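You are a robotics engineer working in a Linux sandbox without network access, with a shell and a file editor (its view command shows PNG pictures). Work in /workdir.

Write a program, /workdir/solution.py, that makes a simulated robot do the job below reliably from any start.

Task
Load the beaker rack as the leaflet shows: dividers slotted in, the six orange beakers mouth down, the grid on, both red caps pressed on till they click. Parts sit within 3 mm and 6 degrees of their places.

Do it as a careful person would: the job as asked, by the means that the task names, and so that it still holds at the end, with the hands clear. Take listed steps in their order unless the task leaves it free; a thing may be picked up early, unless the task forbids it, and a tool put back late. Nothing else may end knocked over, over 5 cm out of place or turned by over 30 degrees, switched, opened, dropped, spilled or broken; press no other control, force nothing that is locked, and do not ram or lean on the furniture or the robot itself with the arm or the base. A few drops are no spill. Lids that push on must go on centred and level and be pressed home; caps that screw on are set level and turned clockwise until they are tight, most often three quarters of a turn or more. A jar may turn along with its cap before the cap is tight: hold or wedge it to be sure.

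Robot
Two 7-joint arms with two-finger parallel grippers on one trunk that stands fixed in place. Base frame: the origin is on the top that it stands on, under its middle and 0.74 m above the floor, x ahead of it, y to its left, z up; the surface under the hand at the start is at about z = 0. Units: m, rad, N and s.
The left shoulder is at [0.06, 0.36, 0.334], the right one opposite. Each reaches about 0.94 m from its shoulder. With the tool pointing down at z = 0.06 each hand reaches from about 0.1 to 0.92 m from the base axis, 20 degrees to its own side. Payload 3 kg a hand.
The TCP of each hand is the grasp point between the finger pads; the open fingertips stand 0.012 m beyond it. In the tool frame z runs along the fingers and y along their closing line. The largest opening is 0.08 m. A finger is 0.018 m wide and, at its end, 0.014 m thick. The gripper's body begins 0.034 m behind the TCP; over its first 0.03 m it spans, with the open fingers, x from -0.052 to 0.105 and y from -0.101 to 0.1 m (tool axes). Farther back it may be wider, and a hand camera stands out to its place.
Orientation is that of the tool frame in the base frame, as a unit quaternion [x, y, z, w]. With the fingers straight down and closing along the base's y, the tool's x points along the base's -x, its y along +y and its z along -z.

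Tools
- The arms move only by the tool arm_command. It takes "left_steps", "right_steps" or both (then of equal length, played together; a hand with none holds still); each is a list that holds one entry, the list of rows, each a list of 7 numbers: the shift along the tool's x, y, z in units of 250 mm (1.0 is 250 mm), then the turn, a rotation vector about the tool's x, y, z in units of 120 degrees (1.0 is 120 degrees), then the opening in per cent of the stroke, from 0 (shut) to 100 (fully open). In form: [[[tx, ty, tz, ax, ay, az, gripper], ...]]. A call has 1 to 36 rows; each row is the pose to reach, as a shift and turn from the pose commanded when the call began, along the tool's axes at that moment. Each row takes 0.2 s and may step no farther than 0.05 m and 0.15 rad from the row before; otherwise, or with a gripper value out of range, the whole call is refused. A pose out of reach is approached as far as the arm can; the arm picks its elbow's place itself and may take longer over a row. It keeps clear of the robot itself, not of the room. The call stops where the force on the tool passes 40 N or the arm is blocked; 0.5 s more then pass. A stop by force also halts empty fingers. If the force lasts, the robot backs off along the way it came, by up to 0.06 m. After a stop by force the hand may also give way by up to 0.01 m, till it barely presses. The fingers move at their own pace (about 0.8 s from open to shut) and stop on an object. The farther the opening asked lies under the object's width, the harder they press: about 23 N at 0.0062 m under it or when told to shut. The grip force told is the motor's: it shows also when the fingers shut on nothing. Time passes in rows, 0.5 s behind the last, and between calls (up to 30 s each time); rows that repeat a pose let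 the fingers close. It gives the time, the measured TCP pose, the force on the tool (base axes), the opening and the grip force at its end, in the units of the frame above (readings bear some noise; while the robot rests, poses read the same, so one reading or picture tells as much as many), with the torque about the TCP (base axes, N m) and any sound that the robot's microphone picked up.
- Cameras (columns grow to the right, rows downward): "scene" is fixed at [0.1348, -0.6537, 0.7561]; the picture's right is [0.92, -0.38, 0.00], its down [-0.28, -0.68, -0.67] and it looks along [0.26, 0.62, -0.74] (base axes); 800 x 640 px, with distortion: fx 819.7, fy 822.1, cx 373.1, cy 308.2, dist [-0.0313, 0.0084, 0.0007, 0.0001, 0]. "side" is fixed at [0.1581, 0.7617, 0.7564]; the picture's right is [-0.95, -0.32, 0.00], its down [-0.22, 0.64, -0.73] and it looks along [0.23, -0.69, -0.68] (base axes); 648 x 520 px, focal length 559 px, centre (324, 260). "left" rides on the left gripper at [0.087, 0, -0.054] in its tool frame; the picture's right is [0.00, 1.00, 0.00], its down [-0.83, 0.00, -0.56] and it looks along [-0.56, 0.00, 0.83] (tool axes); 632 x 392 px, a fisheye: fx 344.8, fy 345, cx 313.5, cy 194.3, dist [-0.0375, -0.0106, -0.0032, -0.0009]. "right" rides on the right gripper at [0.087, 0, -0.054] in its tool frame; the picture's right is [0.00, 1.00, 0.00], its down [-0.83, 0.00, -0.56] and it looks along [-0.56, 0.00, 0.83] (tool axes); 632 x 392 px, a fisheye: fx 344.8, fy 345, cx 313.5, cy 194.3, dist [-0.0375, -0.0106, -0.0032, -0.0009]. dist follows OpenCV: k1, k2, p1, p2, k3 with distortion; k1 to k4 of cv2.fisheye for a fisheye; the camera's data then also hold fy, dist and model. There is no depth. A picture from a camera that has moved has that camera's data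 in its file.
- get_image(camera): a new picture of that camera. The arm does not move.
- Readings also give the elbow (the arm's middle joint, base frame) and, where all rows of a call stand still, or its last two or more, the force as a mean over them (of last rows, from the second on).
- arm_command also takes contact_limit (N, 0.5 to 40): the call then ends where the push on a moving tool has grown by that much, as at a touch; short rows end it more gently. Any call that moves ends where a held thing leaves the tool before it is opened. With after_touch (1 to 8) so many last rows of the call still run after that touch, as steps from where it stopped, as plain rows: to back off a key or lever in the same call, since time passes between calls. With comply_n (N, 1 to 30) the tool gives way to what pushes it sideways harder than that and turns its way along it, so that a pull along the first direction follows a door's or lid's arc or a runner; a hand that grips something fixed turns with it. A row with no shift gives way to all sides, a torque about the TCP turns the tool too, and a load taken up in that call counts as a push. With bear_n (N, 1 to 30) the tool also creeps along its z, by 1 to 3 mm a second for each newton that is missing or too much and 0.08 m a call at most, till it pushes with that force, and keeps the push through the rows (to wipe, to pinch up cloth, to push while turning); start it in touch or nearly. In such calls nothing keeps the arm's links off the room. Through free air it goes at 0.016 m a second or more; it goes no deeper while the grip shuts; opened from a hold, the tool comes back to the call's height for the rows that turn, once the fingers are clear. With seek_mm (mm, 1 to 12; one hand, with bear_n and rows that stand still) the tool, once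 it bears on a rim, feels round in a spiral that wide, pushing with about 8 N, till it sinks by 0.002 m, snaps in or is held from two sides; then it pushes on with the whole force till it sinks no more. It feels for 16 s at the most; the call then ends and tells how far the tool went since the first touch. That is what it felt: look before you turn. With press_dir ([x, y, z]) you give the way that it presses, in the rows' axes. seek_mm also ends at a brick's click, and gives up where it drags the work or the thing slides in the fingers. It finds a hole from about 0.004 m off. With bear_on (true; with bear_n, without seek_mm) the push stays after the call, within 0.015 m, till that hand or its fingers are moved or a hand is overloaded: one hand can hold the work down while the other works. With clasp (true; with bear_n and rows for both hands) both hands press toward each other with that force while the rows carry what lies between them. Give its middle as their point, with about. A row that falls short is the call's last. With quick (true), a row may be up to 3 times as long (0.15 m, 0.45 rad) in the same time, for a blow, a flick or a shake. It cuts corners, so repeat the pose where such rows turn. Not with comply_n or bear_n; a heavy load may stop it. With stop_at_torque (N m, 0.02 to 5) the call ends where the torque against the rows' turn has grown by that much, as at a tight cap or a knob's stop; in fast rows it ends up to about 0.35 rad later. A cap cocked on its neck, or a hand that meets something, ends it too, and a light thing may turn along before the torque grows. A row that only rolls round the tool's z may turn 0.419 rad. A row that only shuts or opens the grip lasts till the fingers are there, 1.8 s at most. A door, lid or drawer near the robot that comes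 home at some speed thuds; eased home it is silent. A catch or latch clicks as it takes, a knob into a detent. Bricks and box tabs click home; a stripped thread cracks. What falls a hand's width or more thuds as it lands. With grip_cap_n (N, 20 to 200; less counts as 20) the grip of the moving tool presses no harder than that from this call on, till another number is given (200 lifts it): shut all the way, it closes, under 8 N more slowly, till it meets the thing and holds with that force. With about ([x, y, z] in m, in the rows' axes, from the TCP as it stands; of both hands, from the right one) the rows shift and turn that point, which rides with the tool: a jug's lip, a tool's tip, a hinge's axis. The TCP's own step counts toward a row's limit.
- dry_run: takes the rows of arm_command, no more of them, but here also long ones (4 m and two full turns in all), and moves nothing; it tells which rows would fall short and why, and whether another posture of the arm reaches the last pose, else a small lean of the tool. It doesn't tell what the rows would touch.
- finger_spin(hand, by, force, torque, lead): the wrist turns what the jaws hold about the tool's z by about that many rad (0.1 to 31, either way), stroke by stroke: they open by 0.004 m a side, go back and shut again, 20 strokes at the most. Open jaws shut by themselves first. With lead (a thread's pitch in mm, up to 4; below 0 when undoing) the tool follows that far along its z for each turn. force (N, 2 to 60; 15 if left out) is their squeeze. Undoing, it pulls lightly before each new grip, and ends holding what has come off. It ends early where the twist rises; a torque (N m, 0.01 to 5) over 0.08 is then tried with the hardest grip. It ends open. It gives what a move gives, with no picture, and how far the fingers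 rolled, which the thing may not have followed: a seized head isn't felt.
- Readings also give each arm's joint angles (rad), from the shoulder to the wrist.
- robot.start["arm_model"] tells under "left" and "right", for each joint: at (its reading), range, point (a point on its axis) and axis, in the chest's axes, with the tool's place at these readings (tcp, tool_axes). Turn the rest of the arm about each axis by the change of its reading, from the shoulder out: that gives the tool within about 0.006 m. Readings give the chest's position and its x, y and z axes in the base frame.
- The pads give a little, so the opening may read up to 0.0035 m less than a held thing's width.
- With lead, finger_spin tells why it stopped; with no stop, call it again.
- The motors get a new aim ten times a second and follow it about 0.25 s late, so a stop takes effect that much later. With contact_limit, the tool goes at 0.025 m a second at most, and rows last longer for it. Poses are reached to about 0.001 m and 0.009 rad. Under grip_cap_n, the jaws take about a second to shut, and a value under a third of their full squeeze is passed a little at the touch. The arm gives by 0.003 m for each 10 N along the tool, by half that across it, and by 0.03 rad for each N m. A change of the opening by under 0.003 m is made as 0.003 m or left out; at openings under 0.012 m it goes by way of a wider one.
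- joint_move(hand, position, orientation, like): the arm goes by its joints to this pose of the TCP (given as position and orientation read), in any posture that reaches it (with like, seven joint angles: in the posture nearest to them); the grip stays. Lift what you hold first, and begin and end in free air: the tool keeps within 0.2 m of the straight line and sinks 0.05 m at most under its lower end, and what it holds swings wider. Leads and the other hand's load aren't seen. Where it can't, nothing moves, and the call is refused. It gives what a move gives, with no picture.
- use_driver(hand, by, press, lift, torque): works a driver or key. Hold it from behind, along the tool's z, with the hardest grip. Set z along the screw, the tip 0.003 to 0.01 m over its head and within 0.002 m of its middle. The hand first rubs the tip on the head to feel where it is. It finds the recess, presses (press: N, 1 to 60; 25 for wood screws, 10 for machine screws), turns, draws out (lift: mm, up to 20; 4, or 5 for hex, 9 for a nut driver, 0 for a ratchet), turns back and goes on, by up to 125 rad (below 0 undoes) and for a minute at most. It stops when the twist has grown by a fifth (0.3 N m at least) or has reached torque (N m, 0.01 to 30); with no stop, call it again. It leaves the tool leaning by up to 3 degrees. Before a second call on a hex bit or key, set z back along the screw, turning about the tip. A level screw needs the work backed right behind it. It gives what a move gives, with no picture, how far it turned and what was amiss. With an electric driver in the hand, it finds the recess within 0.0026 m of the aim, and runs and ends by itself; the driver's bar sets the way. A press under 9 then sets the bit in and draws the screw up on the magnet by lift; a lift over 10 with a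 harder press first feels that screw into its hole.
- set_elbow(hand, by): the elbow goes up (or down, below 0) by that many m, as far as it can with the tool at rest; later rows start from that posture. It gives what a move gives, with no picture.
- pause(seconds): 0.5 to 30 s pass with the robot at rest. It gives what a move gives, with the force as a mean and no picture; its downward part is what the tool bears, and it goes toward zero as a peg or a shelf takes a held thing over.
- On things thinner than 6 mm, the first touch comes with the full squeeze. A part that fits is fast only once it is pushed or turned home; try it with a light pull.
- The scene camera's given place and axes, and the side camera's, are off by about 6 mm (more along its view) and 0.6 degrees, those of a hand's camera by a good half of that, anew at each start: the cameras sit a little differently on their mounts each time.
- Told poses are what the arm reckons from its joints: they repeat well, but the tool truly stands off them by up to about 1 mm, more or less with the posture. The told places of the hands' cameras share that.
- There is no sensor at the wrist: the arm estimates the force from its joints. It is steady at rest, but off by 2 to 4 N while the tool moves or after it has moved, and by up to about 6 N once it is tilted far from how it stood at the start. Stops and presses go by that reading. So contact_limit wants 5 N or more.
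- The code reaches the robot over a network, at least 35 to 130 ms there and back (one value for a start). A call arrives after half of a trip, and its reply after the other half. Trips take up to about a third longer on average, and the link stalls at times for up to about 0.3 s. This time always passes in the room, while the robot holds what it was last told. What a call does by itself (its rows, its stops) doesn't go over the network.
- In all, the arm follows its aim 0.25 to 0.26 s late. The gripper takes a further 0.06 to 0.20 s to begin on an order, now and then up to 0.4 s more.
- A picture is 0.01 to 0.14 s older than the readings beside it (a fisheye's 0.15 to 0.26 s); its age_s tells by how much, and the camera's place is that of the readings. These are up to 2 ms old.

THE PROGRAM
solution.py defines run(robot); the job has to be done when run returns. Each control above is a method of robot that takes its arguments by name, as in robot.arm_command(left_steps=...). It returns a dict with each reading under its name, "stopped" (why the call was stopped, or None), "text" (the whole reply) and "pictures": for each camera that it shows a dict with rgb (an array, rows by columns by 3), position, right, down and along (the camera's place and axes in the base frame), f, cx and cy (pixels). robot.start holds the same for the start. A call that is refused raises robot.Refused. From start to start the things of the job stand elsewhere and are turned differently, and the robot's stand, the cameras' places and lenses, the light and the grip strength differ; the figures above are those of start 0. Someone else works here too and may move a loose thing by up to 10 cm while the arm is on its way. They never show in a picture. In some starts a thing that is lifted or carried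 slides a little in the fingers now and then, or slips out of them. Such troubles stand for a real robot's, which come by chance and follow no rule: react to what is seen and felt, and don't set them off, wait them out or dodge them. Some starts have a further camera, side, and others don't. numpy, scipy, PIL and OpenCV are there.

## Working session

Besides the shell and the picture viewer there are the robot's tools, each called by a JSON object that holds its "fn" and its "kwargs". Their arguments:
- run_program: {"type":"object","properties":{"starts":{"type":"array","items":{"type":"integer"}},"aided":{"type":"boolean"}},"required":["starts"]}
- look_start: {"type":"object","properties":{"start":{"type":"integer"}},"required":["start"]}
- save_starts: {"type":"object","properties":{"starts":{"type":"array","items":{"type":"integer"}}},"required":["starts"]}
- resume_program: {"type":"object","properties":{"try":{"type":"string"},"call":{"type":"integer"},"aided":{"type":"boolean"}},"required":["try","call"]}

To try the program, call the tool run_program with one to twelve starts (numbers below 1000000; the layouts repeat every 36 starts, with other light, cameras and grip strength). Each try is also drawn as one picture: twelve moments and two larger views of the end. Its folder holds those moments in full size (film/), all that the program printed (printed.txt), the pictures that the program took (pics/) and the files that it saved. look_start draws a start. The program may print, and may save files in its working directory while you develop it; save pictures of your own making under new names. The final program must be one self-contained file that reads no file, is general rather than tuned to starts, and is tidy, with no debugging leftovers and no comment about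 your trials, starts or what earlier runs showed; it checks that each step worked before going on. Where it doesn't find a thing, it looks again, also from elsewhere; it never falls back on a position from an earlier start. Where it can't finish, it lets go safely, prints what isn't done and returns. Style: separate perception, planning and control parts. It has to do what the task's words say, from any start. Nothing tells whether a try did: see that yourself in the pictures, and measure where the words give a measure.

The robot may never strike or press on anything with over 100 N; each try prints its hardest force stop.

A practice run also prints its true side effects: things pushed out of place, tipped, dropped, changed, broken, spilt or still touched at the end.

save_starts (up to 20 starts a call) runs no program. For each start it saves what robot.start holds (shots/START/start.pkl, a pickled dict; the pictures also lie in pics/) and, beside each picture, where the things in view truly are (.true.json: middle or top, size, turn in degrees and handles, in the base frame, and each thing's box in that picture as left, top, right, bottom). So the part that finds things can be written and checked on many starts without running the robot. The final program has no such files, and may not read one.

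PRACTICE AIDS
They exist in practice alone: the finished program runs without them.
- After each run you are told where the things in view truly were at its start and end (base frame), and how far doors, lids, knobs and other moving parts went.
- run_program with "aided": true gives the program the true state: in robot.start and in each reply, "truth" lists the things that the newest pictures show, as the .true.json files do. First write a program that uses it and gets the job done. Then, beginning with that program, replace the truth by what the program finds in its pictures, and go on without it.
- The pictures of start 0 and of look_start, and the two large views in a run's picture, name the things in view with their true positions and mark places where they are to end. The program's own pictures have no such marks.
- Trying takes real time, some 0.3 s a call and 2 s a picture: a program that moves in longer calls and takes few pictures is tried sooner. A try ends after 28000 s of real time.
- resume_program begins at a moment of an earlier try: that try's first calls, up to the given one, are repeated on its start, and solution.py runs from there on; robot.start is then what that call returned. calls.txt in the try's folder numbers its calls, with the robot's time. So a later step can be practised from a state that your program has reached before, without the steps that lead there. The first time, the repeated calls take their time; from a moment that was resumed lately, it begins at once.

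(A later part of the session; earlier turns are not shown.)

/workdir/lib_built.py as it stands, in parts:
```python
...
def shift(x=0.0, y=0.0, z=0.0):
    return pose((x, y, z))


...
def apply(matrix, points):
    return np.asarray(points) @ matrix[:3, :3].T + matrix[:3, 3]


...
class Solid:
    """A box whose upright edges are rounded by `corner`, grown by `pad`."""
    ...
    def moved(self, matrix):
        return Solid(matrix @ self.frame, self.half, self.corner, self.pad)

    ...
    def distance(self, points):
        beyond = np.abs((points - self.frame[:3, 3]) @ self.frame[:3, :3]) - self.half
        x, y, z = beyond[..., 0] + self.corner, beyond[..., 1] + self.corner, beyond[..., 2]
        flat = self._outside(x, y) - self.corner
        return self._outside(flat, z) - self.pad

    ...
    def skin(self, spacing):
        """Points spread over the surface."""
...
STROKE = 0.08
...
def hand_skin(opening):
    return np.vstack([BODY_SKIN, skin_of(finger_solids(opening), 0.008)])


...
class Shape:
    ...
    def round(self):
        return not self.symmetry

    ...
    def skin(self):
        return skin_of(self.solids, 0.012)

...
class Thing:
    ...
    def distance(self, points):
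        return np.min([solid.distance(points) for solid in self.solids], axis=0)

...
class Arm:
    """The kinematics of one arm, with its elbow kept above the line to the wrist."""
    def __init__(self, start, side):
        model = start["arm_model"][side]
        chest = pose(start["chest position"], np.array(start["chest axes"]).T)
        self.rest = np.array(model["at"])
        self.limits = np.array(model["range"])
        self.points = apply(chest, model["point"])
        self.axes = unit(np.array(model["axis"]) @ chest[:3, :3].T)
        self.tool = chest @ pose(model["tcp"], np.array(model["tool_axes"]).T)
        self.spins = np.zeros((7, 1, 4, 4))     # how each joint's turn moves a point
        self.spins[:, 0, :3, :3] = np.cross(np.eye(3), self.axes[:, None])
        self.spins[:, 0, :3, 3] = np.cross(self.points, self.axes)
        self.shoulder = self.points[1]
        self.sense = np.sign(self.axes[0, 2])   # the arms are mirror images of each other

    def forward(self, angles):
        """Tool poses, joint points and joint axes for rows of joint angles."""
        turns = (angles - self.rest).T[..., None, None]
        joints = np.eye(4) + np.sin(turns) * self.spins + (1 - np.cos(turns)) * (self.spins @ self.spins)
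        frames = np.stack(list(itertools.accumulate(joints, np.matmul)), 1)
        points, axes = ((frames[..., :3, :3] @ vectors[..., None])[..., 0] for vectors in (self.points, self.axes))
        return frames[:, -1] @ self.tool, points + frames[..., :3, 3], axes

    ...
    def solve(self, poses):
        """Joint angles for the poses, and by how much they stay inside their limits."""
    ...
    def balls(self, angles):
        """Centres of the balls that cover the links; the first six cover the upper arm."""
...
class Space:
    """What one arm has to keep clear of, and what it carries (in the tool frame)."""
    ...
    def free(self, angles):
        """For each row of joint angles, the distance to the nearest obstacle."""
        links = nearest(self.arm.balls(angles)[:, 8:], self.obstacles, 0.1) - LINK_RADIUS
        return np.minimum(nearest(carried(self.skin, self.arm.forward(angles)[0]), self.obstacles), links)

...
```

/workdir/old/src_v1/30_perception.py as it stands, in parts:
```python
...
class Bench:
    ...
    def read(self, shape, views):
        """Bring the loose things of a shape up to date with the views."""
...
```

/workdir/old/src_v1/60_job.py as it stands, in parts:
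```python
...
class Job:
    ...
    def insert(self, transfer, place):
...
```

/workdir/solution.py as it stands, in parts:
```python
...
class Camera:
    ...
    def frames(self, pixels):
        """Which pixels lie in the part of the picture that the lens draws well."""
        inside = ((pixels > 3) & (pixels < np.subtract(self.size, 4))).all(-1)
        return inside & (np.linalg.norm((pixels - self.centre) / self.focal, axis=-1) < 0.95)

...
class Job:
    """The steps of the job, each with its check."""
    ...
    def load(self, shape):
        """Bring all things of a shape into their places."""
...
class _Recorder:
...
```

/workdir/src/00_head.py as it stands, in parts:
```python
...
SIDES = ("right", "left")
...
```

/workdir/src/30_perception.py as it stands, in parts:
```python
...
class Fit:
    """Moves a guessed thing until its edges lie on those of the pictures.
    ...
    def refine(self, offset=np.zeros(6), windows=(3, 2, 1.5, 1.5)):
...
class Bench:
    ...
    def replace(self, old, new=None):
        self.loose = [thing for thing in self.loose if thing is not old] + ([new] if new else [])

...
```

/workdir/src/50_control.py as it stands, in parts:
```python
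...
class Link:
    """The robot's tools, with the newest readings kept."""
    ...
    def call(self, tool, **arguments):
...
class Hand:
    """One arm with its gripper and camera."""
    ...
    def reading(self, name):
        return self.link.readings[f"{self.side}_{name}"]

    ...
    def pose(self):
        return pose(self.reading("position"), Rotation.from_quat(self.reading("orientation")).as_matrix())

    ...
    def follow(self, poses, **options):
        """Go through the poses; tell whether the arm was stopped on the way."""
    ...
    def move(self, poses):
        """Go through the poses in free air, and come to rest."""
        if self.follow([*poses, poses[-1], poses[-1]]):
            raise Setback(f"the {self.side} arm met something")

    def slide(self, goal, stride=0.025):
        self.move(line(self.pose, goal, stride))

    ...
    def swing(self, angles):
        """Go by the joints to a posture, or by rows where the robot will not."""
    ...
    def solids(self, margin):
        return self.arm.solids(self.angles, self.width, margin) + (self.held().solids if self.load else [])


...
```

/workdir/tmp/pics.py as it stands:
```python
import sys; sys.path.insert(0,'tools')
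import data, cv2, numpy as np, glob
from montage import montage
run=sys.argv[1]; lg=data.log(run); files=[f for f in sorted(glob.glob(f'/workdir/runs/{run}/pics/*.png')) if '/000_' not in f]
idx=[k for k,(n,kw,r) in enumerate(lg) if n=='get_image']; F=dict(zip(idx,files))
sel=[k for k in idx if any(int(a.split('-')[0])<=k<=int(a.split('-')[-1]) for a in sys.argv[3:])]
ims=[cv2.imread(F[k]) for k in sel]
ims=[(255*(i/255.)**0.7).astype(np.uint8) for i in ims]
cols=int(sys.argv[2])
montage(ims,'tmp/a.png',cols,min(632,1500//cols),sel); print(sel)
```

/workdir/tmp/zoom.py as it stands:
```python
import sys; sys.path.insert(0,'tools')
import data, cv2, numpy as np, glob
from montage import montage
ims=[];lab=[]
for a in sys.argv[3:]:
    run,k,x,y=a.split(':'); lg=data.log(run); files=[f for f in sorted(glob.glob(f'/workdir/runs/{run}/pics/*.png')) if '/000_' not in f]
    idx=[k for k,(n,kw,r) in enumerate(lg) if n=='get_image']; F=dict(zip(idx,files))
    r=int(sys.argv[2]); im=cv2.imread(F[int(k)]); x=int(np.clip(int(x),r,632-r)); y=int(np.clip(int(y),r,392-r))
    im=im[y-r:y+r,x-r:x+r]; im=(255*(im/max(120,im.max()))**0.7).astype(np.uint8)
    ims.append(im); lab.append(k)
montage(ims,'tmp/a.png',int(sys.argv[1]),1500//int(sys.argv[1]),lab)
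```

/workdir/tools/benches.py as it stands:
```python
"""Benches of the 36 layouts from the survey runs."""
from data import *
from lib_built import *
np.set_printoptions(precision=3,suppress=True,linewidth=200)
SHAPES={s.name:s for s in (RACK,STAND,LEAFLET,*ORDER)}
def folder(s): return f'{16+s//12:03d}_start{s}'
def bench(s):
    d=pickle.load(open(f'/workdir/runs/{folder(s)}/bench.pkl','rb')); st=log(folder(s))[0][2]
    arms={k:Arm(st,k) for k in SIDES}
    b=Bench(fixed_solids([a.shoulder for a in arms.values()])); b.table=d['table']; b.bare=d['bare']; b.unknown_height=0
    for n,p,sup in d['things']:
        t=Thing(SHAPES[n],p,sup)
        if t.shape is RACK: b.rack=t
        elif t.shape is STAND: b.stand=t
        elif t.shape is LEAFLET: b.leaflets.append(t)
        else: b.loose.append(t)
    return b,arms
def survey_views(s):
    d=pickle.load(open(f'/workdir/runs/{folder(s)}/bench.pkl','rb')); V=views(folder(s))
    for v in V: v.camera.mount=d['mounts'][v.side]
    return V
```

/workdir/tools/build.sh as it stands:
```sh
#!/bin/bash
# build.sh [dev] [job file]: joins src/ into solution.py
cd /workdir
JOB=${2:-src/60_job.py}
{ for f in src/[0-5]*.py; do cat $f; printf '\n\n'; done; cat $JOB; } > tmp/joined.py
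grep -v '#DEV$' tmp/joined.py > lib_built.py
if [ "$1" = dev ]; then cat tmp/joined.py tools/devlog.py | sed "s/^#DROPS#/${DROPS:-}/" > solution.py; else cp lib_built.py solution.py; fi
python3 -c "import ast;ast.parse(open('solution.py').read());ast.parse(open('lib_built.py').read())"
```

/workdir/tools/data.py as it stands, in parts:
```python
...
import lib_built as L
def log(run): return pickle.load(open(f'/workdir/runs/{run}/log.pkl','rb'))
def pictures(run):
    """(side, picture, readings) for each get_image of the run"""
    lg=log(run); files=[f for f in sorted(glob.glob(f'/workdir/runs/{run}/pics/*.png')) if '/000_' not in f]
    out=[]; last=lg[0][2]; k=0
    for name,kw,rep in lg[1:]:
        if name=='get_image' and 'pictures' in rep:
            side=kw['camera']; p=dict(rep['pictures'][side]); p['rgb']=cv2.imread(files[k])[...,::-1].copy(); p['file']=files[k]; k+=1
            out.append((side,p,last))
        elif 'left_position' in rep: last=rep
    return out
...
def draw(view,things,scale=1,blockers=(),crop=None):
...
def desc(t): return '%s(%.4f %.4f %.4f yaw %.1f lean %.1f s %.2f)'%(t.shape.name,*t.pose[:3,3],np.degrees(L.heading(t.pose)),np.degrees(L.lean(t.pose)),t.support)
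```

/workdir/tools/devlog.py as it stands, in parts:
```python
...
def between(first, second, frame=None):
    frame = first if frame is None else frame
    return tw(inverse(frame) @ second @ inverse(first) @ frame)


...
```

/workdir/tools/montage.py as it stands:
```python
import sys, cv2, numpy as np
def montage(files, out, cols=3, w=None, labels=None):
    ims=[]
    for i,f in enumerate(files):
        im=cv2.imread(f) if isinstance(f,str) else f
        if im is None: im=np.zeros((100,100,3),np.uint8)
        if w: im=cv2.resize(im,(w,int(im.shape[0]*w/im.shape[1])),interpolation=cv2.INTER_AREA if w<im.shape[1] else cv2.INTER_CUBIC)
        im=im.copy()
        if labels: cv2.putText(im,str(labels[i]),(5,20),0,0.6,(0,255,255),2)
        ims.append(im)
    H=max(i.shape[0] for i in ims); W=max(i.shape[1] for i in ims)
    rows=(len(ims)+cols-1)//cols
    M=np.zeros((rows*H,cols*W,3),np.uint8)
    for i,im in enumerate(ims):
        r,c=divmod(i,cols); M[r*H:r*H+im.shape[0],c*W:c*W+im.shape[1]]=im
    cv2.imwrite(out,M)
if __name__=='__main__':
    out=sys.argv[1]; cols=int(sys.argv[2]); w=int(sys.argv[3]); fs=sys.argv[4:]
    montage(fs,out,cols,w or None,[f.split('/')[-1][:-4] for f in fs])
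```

View /workdir/runs/019_start6/film.png

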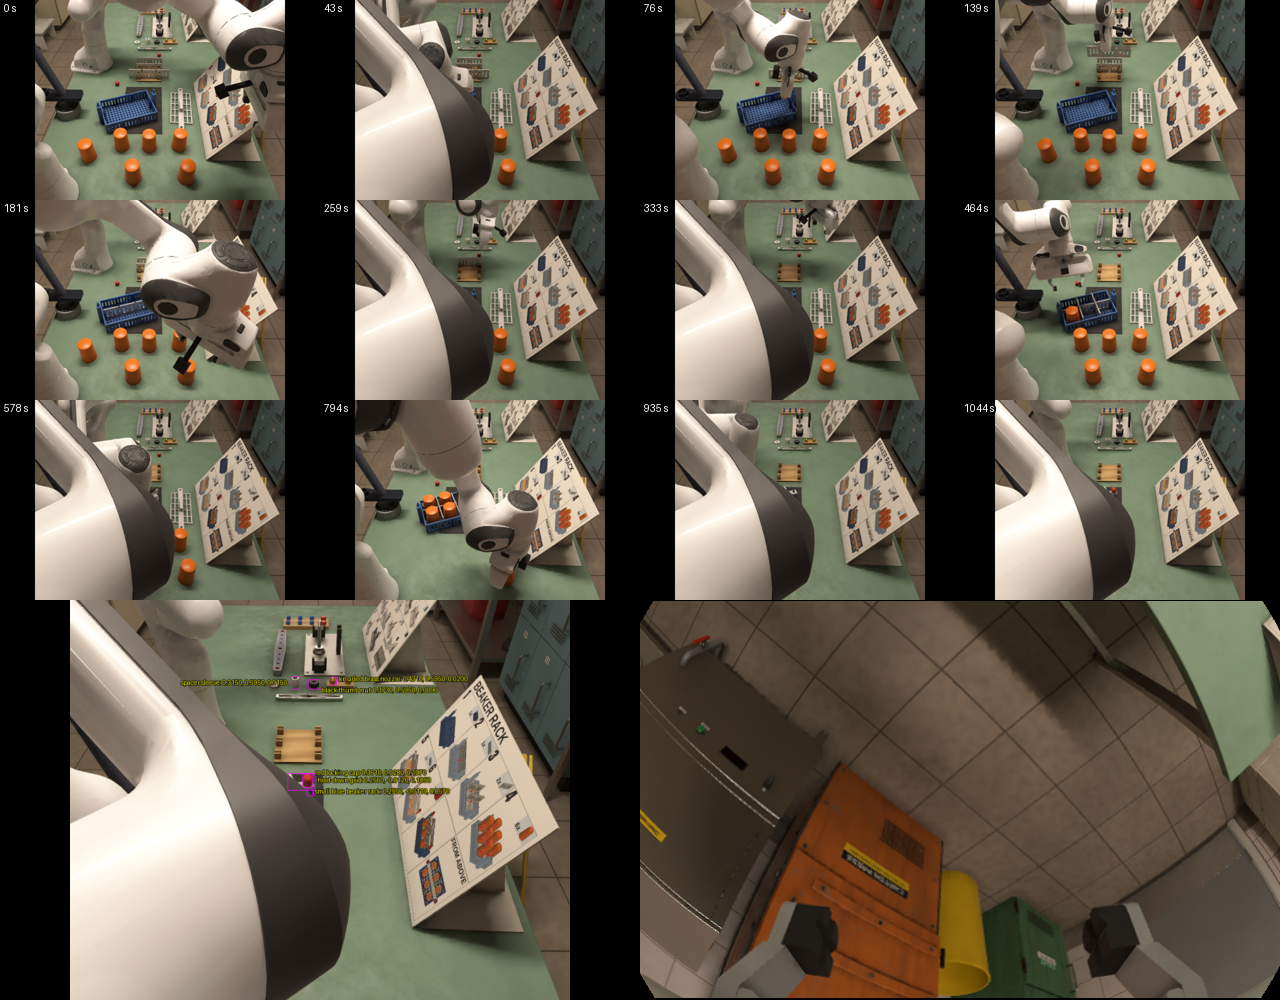

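```bash
cd /workdir; cat > tmp/t.py <<'E'
import sys; sys.path.insert(0,'tools')
from benches import *
import data
b,arms=bench(6); lg=data.log('019_start6'); arm=arms['left']
for l in b.leaflets: print(desc(l), l.skin.min(0), l.skin.max(0))
print([t for t in lg[0][2]['truth'] if 'leaflet' in t['name']])
a0=np.array(lg[229][2]['left_joint angles']); a1=np.array(lg[230][1]['like'])
A=np.linspace(a0,a1,21)
T=arm.forward(A)[0]
sp=Space(arm,[s for l in b.leaflets for s in l.solids])
for a,t,f in zip(A,T,sp.free(A)): print(a,t[:3,3],round(f,3), apply(t,hand_skin(0.08))[:,2].min().round(3))
E
python3 tmp/t.py; grep survey runs/019_start6/notes.txt | tail -c 100
```

```text
leaflet(0.5565 0.8180 0.0012 yaw 0.0 lean 0.0 s 1.00) [ 0.553  0.608 -0.004] [0.757 1.028 0.266]
leaflet(0.5506 -0.0136 0.0019 yaw -0.3 lean 1.2 s 0.88) [ 0.546 -0.225 -0.003] [0.747 0.196 0.271]
[{'name': 'beaker rack leaflet', 'centre': [0.648, -0.013, 0.133], 'size': [0.42, 0.193, 0.265], 'yaw': -90.0, 'tilt': 0, 'foot_top_z': [0.0, 0.265]}]
[ 0.131  0.229  0.023  1.806  0.049  1.183 -1.309] [0.656 0.26  0.312] 0.04 0.295
[ 0.182  0.262  0.022  1.772  0.052  1.187 -1.372] [0.659 0.228 0.307] 0.036 0.29
[ 0.232  0.296  0.021  1.737  0.055  1.192 -1.434] [0.66  0.196 0.302] 0.022 0.285
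[ 0.283  0.329  0.02   1.703  0.057  1.196 -1.497] [0.66  0.164 0.296] 0.019 0.279
[ 0.333  0.363  0.018  1.668  0.06   1.201 -1.559] [0.657 0.131 0.29 ] 0.018 0.273
[ 0.384  0.396  0.017  1.634  0.063  1.205 -1.622] [0.652 0.098 0.284] 0.019 0.266
[ 0.435  0.429  0.016  1.599  0.066  1.21  -1.685] [0.645 0.065 0.277] 0.023 0.26
[ 0.485  0.463  0.015  1.565  0.069  1.214 -1.747] [0.637 0.033 0.271] 0.023 0.253
[ 0.536  0.496  0.014  1.53   0.072  1.219 -1.81 ] [0.626 0.    0.263] 0.018 0.246
[ 0.586  0.529  0.013  1.496  0.074  1.223 -1.872] [ 0.613 -0.032  0.256] 0.023 0.239
[ 0.637  0.563  0.011  1.461  0.077  1.228 -1.935] [ 0.598 -0.063  0.248] 0.025 0.231
[ 0.687  0.596  0.01   1.427  0.08   1.232 -1.997] [ 0.582 -0.094  0.241] 0.03 0.224
[ 0.738  0.63   0.009  1.393  0.083  1.237 -2.06 ] [ 0.563 -0.124  0.233] 0.037 0.216
[ 0.789  0.663  0.008  1.358  0.086  1.241 -2.123] [ 0.542 -0.153  0.224] 0.04 0.208
[ 0.839  0.696  0.007  1.324  0.089  1.246 -2.185] [ 0.52  -0.181  0.216] 0.04 0.2
[ 0.89   0.73   0.006  1.289  0.091  1.25  -2.248] [ 0.495 -0.208  0.207] 0.04 0.191
[ 0.94   0.763  0.005  1.255  0.094  1.255 -2.31 ] [ 0.469 -0.233  0.198] 0.04 0.183
[ 0.991  0.796  0.003  1.22   0.097  1.259 -2.373] [ 0.442 -0.257  0.189] 0.04 0.174
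[ 1.042  0.83   0.002  1.186  0.1    1.263 -2.436] [ 0.413 -0.28   0.18 ] 0.04 0.165
[ 1.092  0.863  0.001  1.151  0.103  1.268 -2.498] [ 0.382 -0.3    0.17 ] 0.04 0.156
[ 1.143  0.897  0.     1.117  0.106  1.272 -2.561] [ 0.35  -0.319  0.16 ] 0.04 0.147
.1 s1.00) cap(0.1811 0.1844 0.0003 y0.0 l0.1 s1.00) cap(0.3861 0.4456 0.0016 y0.0 l0.2 s1.00) 273 2
```

```bash
cd /workdir; cat >> tmp/t.py <<'E'
sk=hand_skin(0.08); L1=b.leaflets[1]
for a,t in list(zip(A,T))[2:12]:
    P=apply(t,sk); d=L1.distance(P); k=d.argmin(); print(t[:3,3],'tool pt',sk[k],'world',P[k],round(d[k],4), 'balls',(L1.distance(arm.balls(a[None])[0])-0.06).min().round(3))
ts=[(k,r['time']-lg[k-1][2].get('time',np.nan),np.abs(np.array(kw['like'])-np.array([x for x in lg[:k] if 'left_position' in x[2]][-1][2][kw['hand']+'_joint angles'])).max()) for k,(n,kw,r) in enumerate(lg) if n=='joint_move' and 'time' in r]
print(np.array(ts)[:40])
E
python3 tmp/t.py | tail -52
```

```text
[ 1.092  0.863  0.001  1.151  0.103  1.268 -2.498] [ 0.382 -0.3    0.17 ] 0.04 0.156
[ 1.143  0.897  0.     1.117  0.106  1.272 -2.561] [ 0.35  -0.319  0.16 ] 0.04 0.147
[0.66  0.196 0.302] tool pt [0.009 0.054 0.012] world [0.714 0.2   0.285] 0.0222 balls 0.129
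[0.66  0.164 0.296] tool pt [0.009 0.054 0.012] world [0.713 0.161 0.279] 0.0189 balls 0.123
[0.657 0.131 0.29 ] tool pt [0.009 0.054 0.012] world [0.709 0.123 0.273] 0.0181 balls 0.118
[0.652 0.098 0.284] tool pt [0.009 0.054 0.012] world [0.703 0.084 0.266] 0.0194 balls 0.113
[0.645 0.065 0.277] tool pt [0.009 0.054 0.012] world [0.695 0.045 0.26 ] 0.0227 balls 0.109
[0.637 0.033 0.271] tool pt [ 0.015  0.102 -0.034] world [ 0.731 -0.016  0.294] 0.0235 balls 0.106
[0.626 0.    0.263] tool pt [ 0.023  0.102 -0.034] world [ 0.719 -0.053  0.286] 0.0184 balls 0.105
[ 0.613 -0.032  0.256] tool pt [ 0.111  0.018 -0.046] world [0.715 0.026 0.289] 0.0234 balls 0.105
[ 0.598 -0.063  0.248] tool pt [ 0.111  0.018 -0.046] world [ 0.706 -0.016  0.28 ] 0.0247 balls 0.108
[ 0.582 -0.094  0.241] tool pt [ 0.111  0.018 -0.046] world [ 0.694 -0.059  0.272] 0.0296 balls 0.113
[[  3.      2.6     0.995]
 [  4.      1.5     0.528]
 [  7.        nan   0.556]
 [ 10.        nan   1.269]
 [ 11.      2.7     1.15 ]
 [ 14.        nan   0.554]
 [ 17.        nan   3.533]
 [ 20.        nan   0.696]
 [ 23.        nan   0.872]
 [ 26.        nan   0.096]
 [ 27.      2.4     1.208]
 [ 30.        nan   1.833]
 [ 33.        nan   1.992]
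 [ 36.        nan   1.05 ]
 [ 37.      2.7     1.053]
 [ 38.      3.1     1.537]
 [ 39.      2.9     1.531]
 [ 42.        nan   0.711]
 [ 45.        nan   0.868]
 [ 48.        nan   1.293]
 [ 51.        nan   1.802]
 [ 54.        nan   1.962]
 [ 58.      2.9     1.005]
 [ 61.        nan   2.45 ]
 [ 82.        nan   0.136]
 [ 83.      6.      3.888]
 [ 86.        nan   1.289]
 [ 89.        nan   0.981]
 [ 90.      2.4     0.977]
 [ 92.      5.      2.909]
 [ 95.        nan   3.131]
 [106.      1.5     0.515]
 [117.        nan   0.071]
 [118.      3.6     2.106]
 [121.        nan   3.454]
 [125.      6.9     4.401]
 [128.        nan   3.14 ]
 [139.      1.5     0.501]
 [150.        nan   0.069]
 [151.      3.6     2.122]]
```

```bash
cd /workdir; cat > tmp/t2.py <<'E'
import sys,glob,re; sys.path.insert(0,'tools')
from benches import *
import data
sk=hand_skin(0.02)
for f in sorted(glob.glob('runs/0*/log.pkl')):
    run=f.split('/')[1]; s=int(run.split('start')[1])
    try: lg=data.log(run)
    except Exception: continue
    b,arms=bench(s%36)
    l=min(b.leaflets,key=lambda l:abs(l.pose[1,3]))
    box=Solid.box((0,0.193),(-0.21,0.21),(0,0.265)).moved(pose(l.pose[:3,3]*(1,1,0)))
    worst=(1,)
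    for k,e in enumerate(lg):
        r=e[2]
        if not isinstance(r,dict) or 'left_position' not in r: continue
        for side in SIDES:
            P=pose(r[side+'_position'],Rotation.from_quat(r[side+'_orientation']).as_matrix())
            if P[0,3]<0.4: continue
            W=apply(P,sk); d=box.distance(W)
            if d.min()<worst[0]: worst=(round(d.min(),3),k,side,W[d.argmin()].round(3),'wedge',l.distance(W).min().round(3),r[side+'_ft_force'])
    if worst[0]<0.0: print(run,worst)
E
python3 tmp/t2.py
```

```text
007_start15 (np.float64(-0.005), 0, 'right', array([ 0.672, -0.201,  0.26 ]), 'wedge', np.float64(0.034), [0.0, 0.0, 0.0])
007_start8 (np.float64(-0.016), 1, 'left', array([0.627, 0.193, 0.249]), 'wedge', np.float64(0.079), [-0.1, 0.0, 0.1])
009_start9 (np.float64(-0.005), 43, 'right', array([ 0.578, -0.225,  0.26 ]), 'wedge', np.float64(0.097), [2.8, 0.6, 0.0])
010_start15 (np.float64(-0.005), 0, 'right', array([ 0.672, -0.201,  0.26 ]), 'wedge', np.float64(0.034), [0.0, 0.0, 0.0])
010_start2 (np.float64(-0.009), 64, 'right', array([ 0.568, -0.21 ,  0.255]), 'wedge', np.float64(0.103), [0.7, -1.8, 1.6])
010_start3 (np.float64(-0.016), 109, 'left', array([0.552, 0.103, 0.249]), 'wedge', np.float64(0.047), [-2.2, 1.2, -2.9])
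011_start0 (np.float64(-0.059), 282, 'right', array([0.618, 0.108, 0.206]), 'wedge', np.float64(0.059), [-1.3, 0.6, -1.8])
011_start10 (np.float64(-0.059), 262, 'left', array([ 0.601, -0.091,  0.206]), 'wedge', np.float64(0.048), [-1.1, -0.2, 1.4])
011_start11 (np.float64(-0.059), 255, 'left', array([ 0.611, -0.026,  0.203]), 'wedge', np.float64(0.06), [0.4, -0.9, 3.3])
011_start2 (np.float64(-0.012), 117, 'right', array([ 0.57 , -0.242,  0.188]), 'wedge', np.float64(0.072), [0.9, 1.2, 0.7])
011_start3 (np.float64(-0.061), 260, 'right', array([0.556, 0.052, 0.204]), 'wedge', np.float64(0.05), [-0.9, -0.3, 1.6])
011_start5 (np.float64(-0.062), 253, 'right', array([ 0.613, -0.049,  0.203]), 'wedge', np.float64(0.055), [1.2, 0.5, -1.4])
011_start7 (np.float64(-0.028), 138, 'right', array([ 0.577, -0.18 ,  0.237]), 'wedge', np.float64(0.096), [-0.6, 2.8, 0.2])
016_start11 (np.float64(-0.019), 1, 'left', array([0.575, 0.042, 0.246]), 'wedge', np.float64(0.091), [-0.2, -0.1, 0.0])
016_start8 (np.float64(-0.016), 1, 'left', array([0.627, 0.193, 0.249]), 'wedge', np.float64(0.079), [-0.1, 0.1, -0.1])
017_start15 (np.float64(-0.005), 0, 'right', array([ 0.672, -0.201,  0.26 ]), 'wedge', np.float64(0.034), [0.0, 0.0, 0.0])
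017_start18 (np.float64(-0.019), 0, 'left', array([0.604, 0.139, 0.246]), 'wedge', np.float64(0.091), [0.0, 0.0, 0.0])
018_start26 (np.float64(-0.001), 0, 'right', array([ 0.61 , -0.237,  0.264]), 'wedge', np.float64(0.08), [0.0, 0.0, 0.0])
018_start30 (np.float64(-0.009), 0, 'left', array([0.622, 0.211, 0.256]), 'wedge', np.float64(0.088), [0.0, 0.0, 0.0])
019_start10 (np.float64(-0.046), 949, 'left', array([ 0.593, -0.139,  0.219]), 'wedge', np.float64(0.045), [-0.3, 0.3, 1.1])
019_start2 (np.float64(-0.039), 1422, 'right', array([ 0.597, -0.191,  0.214]), 'wedge', np.float64(0.071), [-0.8, -0.7, 1.0])
019_start6 (np.float64(-0.034), 413, 'left', array([0.585, 0.047, 0.083]), 'wedge', np.float64(0.014), [-0.4, -0.4, -1.1])
```

```bash
cd /workdir; cat > tmp/job_x.py <<'E'
def run(robot):
    link = Link(robot)
    start = dict(robot.start)
    import pickle
    print([k for k in start if k not in ("pictures",)], list(start.get("pictures", {})))
    arm = Arm({**FIRST, **{k: start[k] for k in ("chest position", "chest axes")}}, "left")
    hand = Hand.__new__(Hand); hand.link, hand.side, hand.arm, hand.asked, hand.load, hand.clicked = link, "left", arm, STROKE, None, False
    a0 = hand.angles
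    a1 = np.array([1.1427635025276808, 0.8965901420334045, 0.0, 1.1168736062897757, 0.105530837000556, 1.272379783507669, -2.560728933562494])
    A = np.linspace(a0, a1, 41)[1:26]
    T = arm.forward(A)[0]
    touched = hand.follow(list(T), contact_limit=5)
    print("slow", touched, hand.pose[:3, 3] * 1000, hand.reading("ft_force"), link.readings["stopped"])
    link.call("get_image", camera="scene")
    if "side" in FIRST["cams"]: link.call("get_image", camera="side")
    link.call("get_image", camera="left")
E
python3 - <<'E'
import sys; sys.path.insert(0,'/workdir/tools'); sys.path.insert(0,'/workdir')
import data
st=data.log('019_start6')[0][2]
open('/workdir/tmp/job_x.py','a').write('\nFIRST = '+repr({'arm_model':st['arm_model'],'cams':list(st['pictures'])})+'\n')
print(list(st['pictures']))
E
tools/build.sh dev tmp/job_x.py
```

```text
['scene', 'right', 'left', 'side']
```

{"fn": "resume_program", "kwargs": {"try": "019_start6", "call": 229, "aided": true}}

```text
start 6: the program crashed; ended at 481 s after 0 calls; force stops 0; side effects: none; picture: runs/020_start6/film.png
truly, at the start (base frame, m): small blue beaker rack middle [0.255, -0.011, 0.057], turned -160.0 degrees; long divider middle [0.335, 0.228, 0.036], turned 0.0 degrees; short divider middle [0.335, 0.28, 0.036], turned 0.0 degrees; short divider middle [0.335, 0.332, 0.036], turned 0.0 degrees; orange beaker middle [0.247, -0.168, 0.04], turned 3.0 degrees; orange beaker middle [0.133, -0.215, 0.04], turned 2.0 degrees; orange beaker middle [0.348, -0.169, 0.04], turned -2.0 degrees; orange beaker middle [0.299, -0.29, 0.04], turned -28.0 degrees; orange beaker middle [0.458, -0.164, 0.04], turned -30.0 degrees; orange beaker middle [0.473, -0.287, 0.04], turned 11.0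 degrees; hold-down grid middle [0.48, 0.035, 0.014], turned -93.0 degrees; red locking cap middle [0.386, 0.446, 0.01], turned -124.0 degrees; red locking cap middle [0.181, 0.185, 0.01], turned 24.0 degrees; beaker rack leaflet middle [0.648, -0.013, 0.133], turned -90.0 degrees
truly, at the end (base frame, m): small blue beaker rack middle [0.255, -0.011, 0.057], turned -160.0 degrees; long divider middle [0.255, -0.012, 0.036], turned -159.0 degrees; short divider middle [0.224, -0.024, 0.036], turned -69.0 degrees; short divider middle [0.287, 0.0, 0.036], turned -69.0 degrees; orange beaker middle [0.247, -0.168, 0.04], turned 3.0 degrees; orange beaker middle [0.203, -0.067, 0.048], turned -149.0 degrees; orange beaker middle [0.348, -0.169, 0.04], turned -2.0 degrees; orange beaker middle [0.299, -0.29, 0.04], turned -28.0 degrees; orange beaker middle [0.458, -0.164, 0.04], turned -30.0 degrees; orange beaker middle [0.473, -0.287, 0.04], turned 11.0 degrees; hold-down grid middle [0.48, 0.035, 0.014], turned -93.0 degrees; red locking cap middle [0.386, 0.446, 0.01], turned -124.0 degrees; red locking cap middle [0.181, 0.185, 0.01], turned 24.0 degrees; beaker rack leaflet middle [0.648, -0.013, 0.133], turned -90.0 degrees
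['stopped', 'text', 'time', 'left_position', 'left_orientation', 'left_ft_force', 'left_moment', 'left_width', 'left_finger_force', 'left_joint angles', 'left_elbow', 'right_position', 'right_orientation', 'right_ft_force', 'right_moment', 'right_width', 'right_finger_force', 'right_joint angles', 'right_elbow', 'chest position', 'chest axes', 'truth', 'arm_model'] []
Traceback (most recent call last):
  File "solution.py", line 1946, in run
    _real_run(rec)
    ~~~~~~~~~^^^^^
  File "solution.py", line 1877, in run
    touched = hand.follow(list(T), contact_limit=5)
  File "solution.py", line 1965, in _dropping
    _STATE["rng"] = np.random.default_rng(int(1e4 * abs(sum(REC.start["left_position"]) + 7 * sum(REC.start["right_position"]))) + int(REC.start["pictures"]["left"]["rgb"].sum()))
                                                                                                                                       ~~~~~~~~~~~~~~~~~~~~~^^^^^^^^
KeyError: 'left'
```

```bash
cd /workdir; sed -i 's/ + int(REC.start\["pictures"\]\["left"\]\["rgb"\].sum()))/ + sum(int(p["rgb"].sum()) for p in REC.start["pictures"].values()))/' tools/devlog.py; tools/build.sh dev tmp/job_x.py
```

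```text
(no output)
```

{"fn": "resume_program", "kwargs": {"try": "019_start6", "call": 229}}

```text
start 6: the program ran to its end; ended at 499 s after 4 calls; force stops 0; side effects: none; picture: runs/021_start6/film.png
truly, at the start (base frame, m): small blue beaker rack middle [0.255, -0.011, 0.057], turned -160.0 degrees; long divider middle [0.335, 0.228, 0.036], turned 0.0 degrees; short divider middle [0.335, 0.28, 0.036], turned 0.0 degrees; short divider middle [0.335, 0.332, 0.036], turned 0.0 degrees; orange beaker middle [0.247, -0.168, 0.04], turned 3.0 degrees; orange beaker middle [0.133, -0.215, 0.04], turned 2.0 degrees; orange beaker middle [0.348, -0.169, 0.04], turned -2.0 degrees; orange beaker middle [0.299, -0.29, 0.04], turned -28.0 degrees; orange beaker middle [0.458, -0.164, 0.04], turned -30.0 degrees; orange beaker middle [0.473, -0.287, 0.04], turned 11.0 degrees; hold-down grid middle [0.48, 0.035, 0.014], turned -93.0 degrees; red locking cap middle [0.386, 0.446, 0.01], turned -124.0 degrees; red locking cap middle [0.181, 0.185, 0.01], turned 24.0 degrees; beaker rack leaflet middle [0.648, -0.013, 0.133], turned -90.0 degrees
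truly, at the end (base frame, m): small blue beaker rack middle [0.255, -0.011, 0.057], turned -160.0 degrees; long divider middle [0.255, -0.012, 0.036], turned -159.0 degrees; short divider middle [0.224, -0.024, 0.036], turned -69.0 degrees; short divider middle [0.287, 0.0, 0.036], turned -69.0 degrees; orange beaker middle [0.247, -0.168, 0.04], turned 3.0 degrees; orange beaker middle [0.203, -0.067, 0.048], turned -149.0 degrees; orange beaker middle [0.348, -0.169, 0.04], turned -2.0 degrees; orange beaker middle [0.299, -0.29, 0.04], turned -28.0 degrees; orange beaker middle [0.458, -0.164, 0.04], turned -30.0 degrees; orange beaker middle [0.473, -0.287, 0.04], turned 11.0 degrees; hold-down grid middle [0.48, 0.035, 0.014], turned -93.0 degrees; red locking cap middle [0.386, 0.446, 0.01], turned -124.0 degrees; red locking cap middle [0.181, 0.185, 0.01], turned 24.0 degrees; beaker rack leaflet middle [0.648, -0.013, 0.133], turned -90.0 degrees
['stopped', 'text', 'time', 'left_position', 'left_orientation', 'left_ft_force', 'left_moment', 'left_width', 'left_finger_force', 'left_joint angles', 'left_elbow', 'right_position', 'right_orientation', 'right_ft_force', 'right_moment', 'right_width', 'right_finger_force', 'right_joint angles', 'right_elbow', 'chest position', 'chest axes', 'arm_model'] []
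slow False [ 554.3 -138.8  228.7] [0.3, -0.7, 0.4] None
```

```bash
cd /workdir; python3 - <<'E'
s=open('tmp/job_x.py').read()
a=s.index('    A = np.linspace'); b=s.index('\nFIRST')
s=s[:a]+'''    T0, T1 = arm.forward(np.array([a0, a1]))[0]
    for dz in (0.04, 0.02, 0.01, 0.005, 0.0):
        b0, b1, up = arm.solve([shift(z=dz) @ T0, shift(z=dz) @ T1, shift(z=0.1) @ T1])[0]
        hand.swing(b0); hand.move([hand.pose])
        try:
            hand.swing(b1)
            print(dz, "ok")
        except Setback as e:
            print(dz, e, hand.pose[:3, 3] * 1000, link.readings["stopped"])
        hand.slide(shift(z=0.08) @ hand.pose)
        hand.swing(arm.solve([shift(z=0.06) @ T0])[0][0])
'''+s[b:]
s=s.replace('    print([k for k in start if k not in ("pictures",)], list(start.get("pictures", {})))\n','')
open('tmp/job_x.py','w').write(s)
E
tools/build.sh dev tmp/job_x.py
```

```text
(no output)
```

{"fn": "resume_program", "kwargs": {"try": "019_start6", "call": 229}}

```text
start 6: the program ran to its end; ended at 531 s after 25 calls; force stops 0; side effects: none; picture: runs/022_start6/film.png
truly, at the start (base frame, m): small blue beaker rack middle [0.255, -0.011, 0.057], turned -160.0 degrees; long divider middle [0.335, 0.228, 0.036], turned 0.0 degrees; short divider middle [0.335, 0.28, 0.036], turned 0.0 degrees; short divider middle [0.335, 0.332, 0.036], turned 0.0 degrees; orange beaker middle [0.247, -0.168, 0.04], turned 3.0 degrees; orange beaker middle [0.133, -0.215, 0.04], turned 2.0 degrees; orange beaker middle [0.348, -0.169, 0.04], turned -2.0 degrees; orange beaker middle [0.299, -0.29, 0.04], turned -28.0 degrees; orange beaker middle [0.458, -0.164, 0.04], turned -30.0 degrees; orange beaker middle [0.473, -0.287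, 0.04], turned 11.0 degrees; hold-down grid middle [0.48, 0.035, 0.014], turned -93.0 degrees; red locking cap middle [0.386, 0.446, 0.01], turned -124.0 degrees; red locking cap middle [0.181, 0.185, 0.01], turned 24.0 degrees; beaker rack leaflet middle [0.648, -0.013, 0.133], turned -90.0 degrees
truly, at the end (base frame, m): small blue beaker rack middle [0.255, -0.011, 0.057], turned -160.0 degrees; long divider middle [0.255, -0.012, 0.036], turned -159.0 degrees; short divider middle [0.224, -0.024, 0.036], turned -69.0 degrees; short divider middle [0.287, 0.0, 0.036], turned -69.0 degrees; orange beaker middle [0.247, -0.168, 0.04], turned 3.0 degrees; orange beaker middle [0.203, -0.067, 0.048], turned -149.0 degrees; orange beaker middle [0.348, -0.169, 0.04], turned -2.0 degrees; orange beaker middle [0.299, -0.29, 0.04], turned -28.0 degrees; orange beaker middle [0.458, -0.164, 0.04], turned -30.0 degrees; orange beaker middle [0.473, -0.287, 0.04], turned 11.0 degrees; hold-down grid middle [0.48, 0.035, 0.014], turned -93.0 degrees; red locking cap middle [0.386, 0.446, 0.01], turned -124.0 degrees; red locking cap middle [0.181, 0.185, 0.01], turned 24.0 degrees; beaker rack leaflet middle [0.647, -0.042, 0.133], turned -92.0 degrees
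0.04 ok
0.02 ok
0.01 ok
0.005 ok
0.0 ok
```

```bash
cd /workdir; python3 - <<'E'
s=open('tmp/job_x.py').read()
a=s.index('    T0, T1 ='); b=s.index('\nFIRST')
s=s[:a]+'''    T0, T1 = arm.forward(np.array([a0, a1]))[0]
    def leaflet():
        r = link.call("get_image", camera="scene")
        return [(t["centre"], t["yaw"]) for t in r["truth"] if t["name"] == "beaker rack leaflet"]
    for dz in (0.06, 0.04, 0.03, 0.02, 0.01, 0.005, 0.0):
        b0, b1, up = arm.solve([shift(z=dz) @ T0, shift(z=dz) @ T1, shift(z=0.1) @ T1])[0]
        hand.swing(b0); hand.move([hand.pose])
        t = link.readings["time"]
        try:
            hand.swing(b1)
            print(dz, "ok", round(link.readings["time"] - t, 1), leaflet())
        except Setback as e:
            print(dz, e, hand.pose[:3, 3] * 1000, link.readings["stopped"])
        hand.slide(shift(z=0.12) @ hand.pose)
        hand.swing(arm.solve([shift(z=0.12) @ T0])[0][0])
        print("   back", leaflet())
'''+s[b:]
open('tmp/job_x.py','w').write(s)
E
tools/build.sh dev tmp/job_x.py
```

```text
(no output)
```

{"fn": "resume_program", "kwargs": {"try": "019_start6", "call": 229, "aided": true}}

```text
start 6: the program ran to its end; ended at 560 s after 49 calls; force stops 0; side effects: none; picture: runs/023_start6/film.png
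truly, at the start (base frame, m): small blue beaker rack middle [0.255, -0.011, 0.057], turned -160.0 degrees; long divider middle [0.335, 0.228, 0.036], turned 0.0 degrees; short divider middle [0.335, 0.28, 0.036], turned 0.0 degrees; short divider middle [0.335, 0.332, 0.036], turned 0.0 degrees; orange beaker middle [0.247, -0.168, 0.04], turned 3.0 degrees; orange beaker middle [0.133, -0.215, 0.04], turned 2.0 degrees; orange beaker middle [0.348, -0.169, 0.04], turned -2.0 degrees; orange beaker middle [0.299, -0.29, 0.04], turned -28.0 degrees; orange beaker middle [0.458, -0.164, 0.04], turned -30.0 degrees; orange beaker middle [0.473, -0.287, 0.04], turned 11.0 degrees; hold-down grid middle [0.48, 0.035, 0.014], turned -93.0 degrees; red locking cap middle [0.386, 0.446, 0.01], turned -124.0 degrees; red locking cap middle [0.181, 0.185, 0.01], turned 24.0 degrees; beaker rack leaflet middle [0.648, -0.013, 0.133], turned -90.0 degrees
truly, at the end (base frame, m): small blue beaker rack middle [0.255, -0.011, 0.057], turned -160.0 degrees; long divider middle [0.255, -0.012, 0.036], turned -159.0 degrees; short divider middle [0.224, -0.024, 0.036], turned -69.0 degrees; short divider middle [0.287, 0.0, 0.036], turned -69.0 degrees; orange beaker middle [0.247, -0.168, 0.04], turned 3.0 degrees; orange beaker middle [0.203, -0.067, 0.048], turned -149.0 degrees; orange beaker middle [0.348, -0.169, 0.04], turned -2.0 degrees; orange beaker middle [0.299, -0.29, 0.04], turned -28.0 degrees; orange beaker middle [0.458, -0.164, 0.04], turned -30.0 degrees; orange beaker middle [0.473, -0.287, 0.04], turned 11.0 degrees; hold-down grid middle [0.48, 0.035, 0.014], turned -93.0 degrees; red locking cap middle [0.386, 0.446, 0.01], turned -124.0 degrees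; red locking cap middle [0.181, 0.185, 0.01], turned 24.0 degrees
0.06 ok 2.6 [([0.648, -0.013, 0.133], -90.0)]
   back [([0.648, -0.013, 0.133], -90.0)]
0.04 ok 2.5 [([0.648, -0.013, 0.133], -90.0)]
   back [([0.648, -0.013, 0.133], -90.0)]
0.03 ok 2.7 [([0.648, -0.013, 0.133], -90.0)]
   back [([0.648, -0.013, 0.133], -90.0)]
0.02 ok 3.2 [([0.648, -0.013, 0.133], -90.0)]
   back [([0.648, -0.013, 0.133], -90.0)]
0.01 ok 3.2 [([0.648, -0.013, 0.133], -90.0)]
   back [([0.648, -0.013, 0.133], -90.0)]
0.005 ok 3.3 [([0.648, -0.013, 0.133], -90.0)]
   back [([0.648, -0.013, 0.133], -90.0)]
0.0 ok 3.2 [([0.638, -0.071, 0.133], -92.0)]
   back []
```

```bash
cd /workdir; cat > tools/replay.py <<'E'
"""Feeds a recorded try to a program (its own, or the current one) up to a call; gives the module and the job."""
import glob, pickle, cv2, types, sys, numpy as np
class Stop(BaseException): pass
class Fake:
    class Refused(Exception): pass
    def __init__(s, run, until):
        s.log=pickle.load(open(f'/workdir/runs/{run}/log.pkl','rb')); s.k=0; s.until=until
        files=sorted(glob.glob(f'/workdir/runs/{run}/pics/*.png'),key=lambda f:int(f.split('/')[-1].split('_')[0]))
        s.files=dict(zip([k for k,e in enumerate(s.log) if e[0]=='get_image'],[f for f in files if '/000_' not in f]))
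        s.start=dict(s.log[0][2]); s.start['pictures']={c:dict(p,rgb=cv2.imread(f'/workdir/runs/{run}/pics/000_{c}.png')[...,::-1].copy()) for c,p in s.start['pictures'].items()}
    def __getattr__(s,name):
        def call(**kw):
            s.k+=1
            if s.k>s.until or s.k>=len(s.log): raise Stop
            n,k0,r=s.log[s.k]
            if n!=name: print('DIVERGED at',s.k,n,name); raise Stop
            if 'refused' in r: raise s.Refused(r['refused'])
            r=dict(r)
            if n=='get_image': r['pictures']={kw['camera']:dict(r['pictures'][kw['camera']],rgb=cv2.imread(s.files[s.k])[...,::-1].copy())}
            return r
        return call
def replay(run, until, program=None, quiet=True):
    m=types.ModuleType('prog'); sys.modules['prog']=m
    path=program or f'/workdir/runs/{run}/solution.py'
    exec(compile(open(path).read(),path,'exec'),m.__dict__)
    fake=Fake(run,until); rec=m._Recorder(fake); job=m.Job(rec); frames={}
    try: job.run()
    except Stop:
        tb=sys.exc_info()[2]
        while tb: frames[tb.tb_frame.f_code.co_name]=dict(tb.tb_frame.f_locals); tb=tb.tb_next
    if not quiet: print('\n'.join(n[:200] for n in m._NOTES))
    return m,job,frames
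E
cat > tmp/prof.py <<'E'
import sys,cProfile,pstats; sys.path.insert(0,'tools')
from replay import *
pr=cProfile.Profile(); pr.enable(); m,job,fr=replay(sys.argv[1],int(sys.argv[2]),*sys.argv[3:]); pr.disable()
pstats.Stats(pr).sort_stats('cumtime').print_stats('solution.py',48)
E
export OMP_NUM_THREADS=1 OPENBLAS_NUM_THREADS=1; timeout 570 python3 tmp/prof.py 019_start6 600 | cut -c1-130 | sed 's/\/workdir\/runs\/019_start6\///'
```

```text
         52622787 function calls (52603881 primitive calls) in 174.542 seconds

   Ordered by: cumulative time
   List reduced from 2582 to 269 due to restriction <'solution.py'>
   List reduced from 269 to 48 due to restriction <48>

   ncalls  tottime  percall  cumtime  percall filename:lineno(function)
        1    0.000    0.000  173.521  173.521 solution.py:1893(run)
        7    0.001    0.000  173.521   24.789 solution.py:1899(persist)
        9    0.000    0.000  142.752   15.861 solution.py:1896(<lambda>)
        9    0.001    0.000  142.752   15.861 solution.py:1919(load)
       16    0.006    0.000  110.289    6.893 solution.py:2059(fetch)
      209    0.959    0.005   95.618    0.458 solution.py:1483(rate)
       16    0.001    0.000   95.368    5.960 solution.py:1471(next_move)
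    10301    0.254    0.000   54.298    0.005 solution.py:1229(clearance)
       29    0.005    0.000   47.951    1.653 solution.py:1547(seating)
       16    0.023    0.001   47.913    2.995 solution.py:1519(takes)
       81    0.054    0.001   47.856    0.591 solution.py:1529(moves)
      229    0.061    0.000   44.923    0.196 solution.py:723(search)
    10658    7.929    0.001   44.347    0.004 solution.py:1139(solve)
      203    0.007    0.000   43.652    0.215 solution.py:824(locate)
    57595   11.745    0.000   34.070    0.001 solution.py:1199(nearest)
    10201    2.590    0.000   33.135    0.003 solution.py:553(shows)
       13    0.003    0.000   32.372    2.490 solution.py:2110(deliver)
       13    0.010    0.001   31.611    2.432 solution.py:2182(seat)
        1    0.005    0.005   30.754   30.754 solution.py:1956(survey)
   466229    5.182    0.000   29.840    0.000 solution.py:188(hides)
     1761    0.058    0.000   25.725    0.015 solution.py:702(outlines)
     3694    2.710    0.001   25.503    0.007 solution.py:619(__init__)
       13    0.003    0.000   24.505    1.885 solution.py:2252(inspect)
   466797   11.367    0.000   22.800    0.000 solution.py:173(span)
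       29    0.004    0.000   22.361    0.771 solution.py:1845(look_at)
      383    0.342    0.001   21.491    0.056 solution.py:707(refine)
    10505    0.169    0.000   21.324    0.002 solution.py:1224(free)
       29    0.037    0.001   19.507    0.673 solution.py:1301(viewpoints)
        2    0.002    0.001   17.815    8.908 solution.py:1978(calibrate)
        2    0.001    0.000   17.324    8.662 solution.py:840(calibrate)
      695    0.032    0.000   17.175    0.025 solution.py:734(<genexpr>)
      466    0.926    0.002   17.143    0.037 solution.py:656(score)
   117482    9.838    0.000   16.553    0.000 solution.py:1127(forward)
       39    0.002    0.000   11.930    0.306 solution.py:1029(read_rack)
   208402    5.388    0.000   10.999    0.000 solution.py:163(distance)
     3806    2.210    0.001   10.288    0.003 solution.py:649(strength)
        5    0.000    0.000    9.451    1.890 solution.py:1059(read_upright)
    46835    9.408    0.000    9.438    0.000 solution.py:86(carried)
    11418    2.026    0.000    7.673    0.001 solution.py:651(<genexpr>)
  231/219    0.001    0.000    7.590    0.035 solution.py:836(plainest)
       14    0.000    0.000    7.588    0.542 solution.py:843(<genexpr>)
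       26    0.001    0.000    6.772    0.260 solution.py:2223(sight)
     8491    0.030    0.000    5.700    0.001 solution.py:611(sample)
   416804    5.611    0.000    5.611    0.000 solution.py:169(_outside)
        1    0.000    0.000    5.107    5.107 solution.py:1037(read_stand)
   352446    4.393    0.000    4.393    0.000 solution.py:1132(<genexpr>)
       30    0.002    0.000    4.250    0.142 solution.py:1085(read_seat)
        4    0.000    0.000    3.310    0.828 solution.py:1051(_slotted)
```

```bash
cd /workdir; python3 tmp/pics.py 019_start10 3 168-182
```

```text
[170, 174, 177, 180, 182]
```

View /workdir/tmp/a.png

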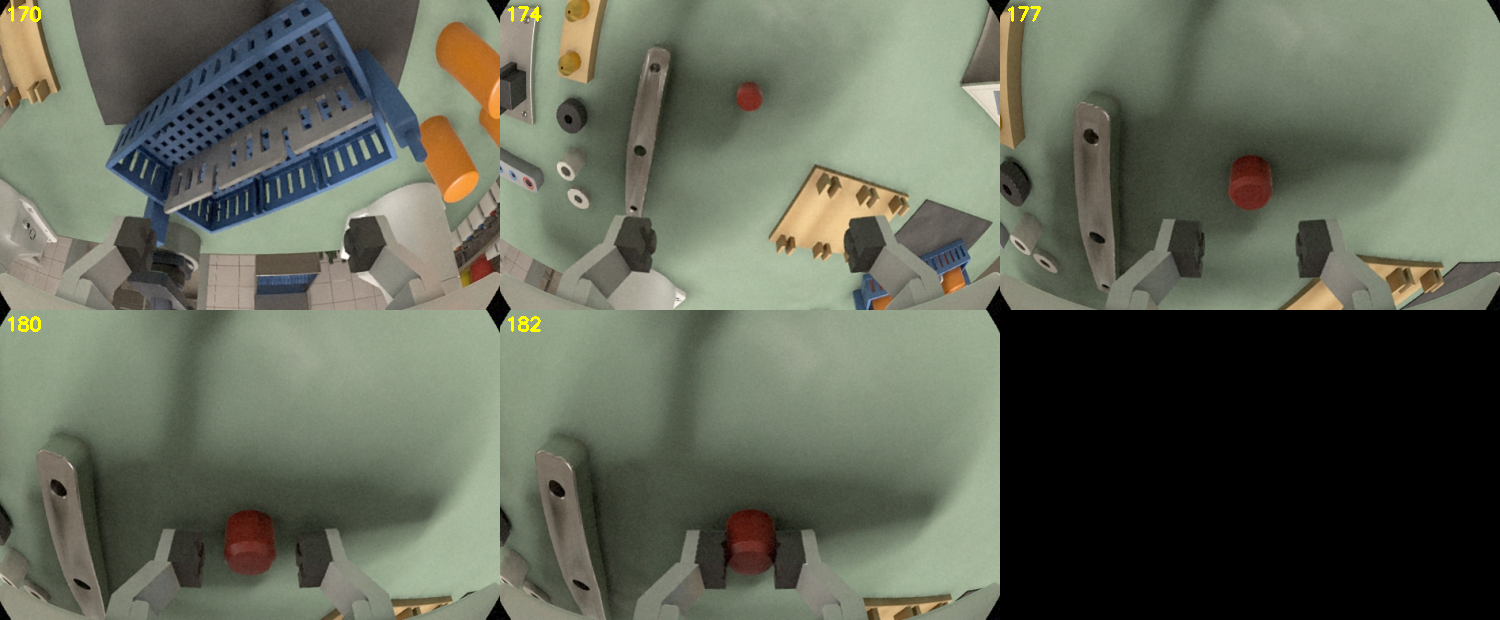

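```bash
cd /workdir; sed -i "s|sorted(glob.glob(f'/workdir/runs/{run}/pics/\*.png'))|sorted(glob.glob(f'/workdir/runs/{run}/pics/*.png'),key=lambda f:int(f.split('/')[-1].split('_')[0]))|" tools/data.py tmp/pics.py tmp/zoom.py
cat > tmp/t.py <<'E'
import sys; sys.path.insert(0,'tools')
from replay import *
import data, lib_built
from montage import montage
m,job,fr=replay('019_start10',170)
data.L=m
v=fr['seat']['views'][0]; b=job.bench; hand=fr['seat']['hand']
blk=b.solids(b.rack)
im=data.draw(v,[b.rack],2,blk)
s=m.Fit(b.rack,[v],m.SLID,blk).refine(); print(s.count,s.support,m.between(b.rack.pose,s.pose))
cv2.imwrite('tmp/a.png',(255*(im/255.)**0.7).astype(np.uint8))
E
python3 tmp/t.py
```

```text
150 0.3333333333333333 [0.0 0.2 0.0 -0.0 -0.0 -0.0]
```

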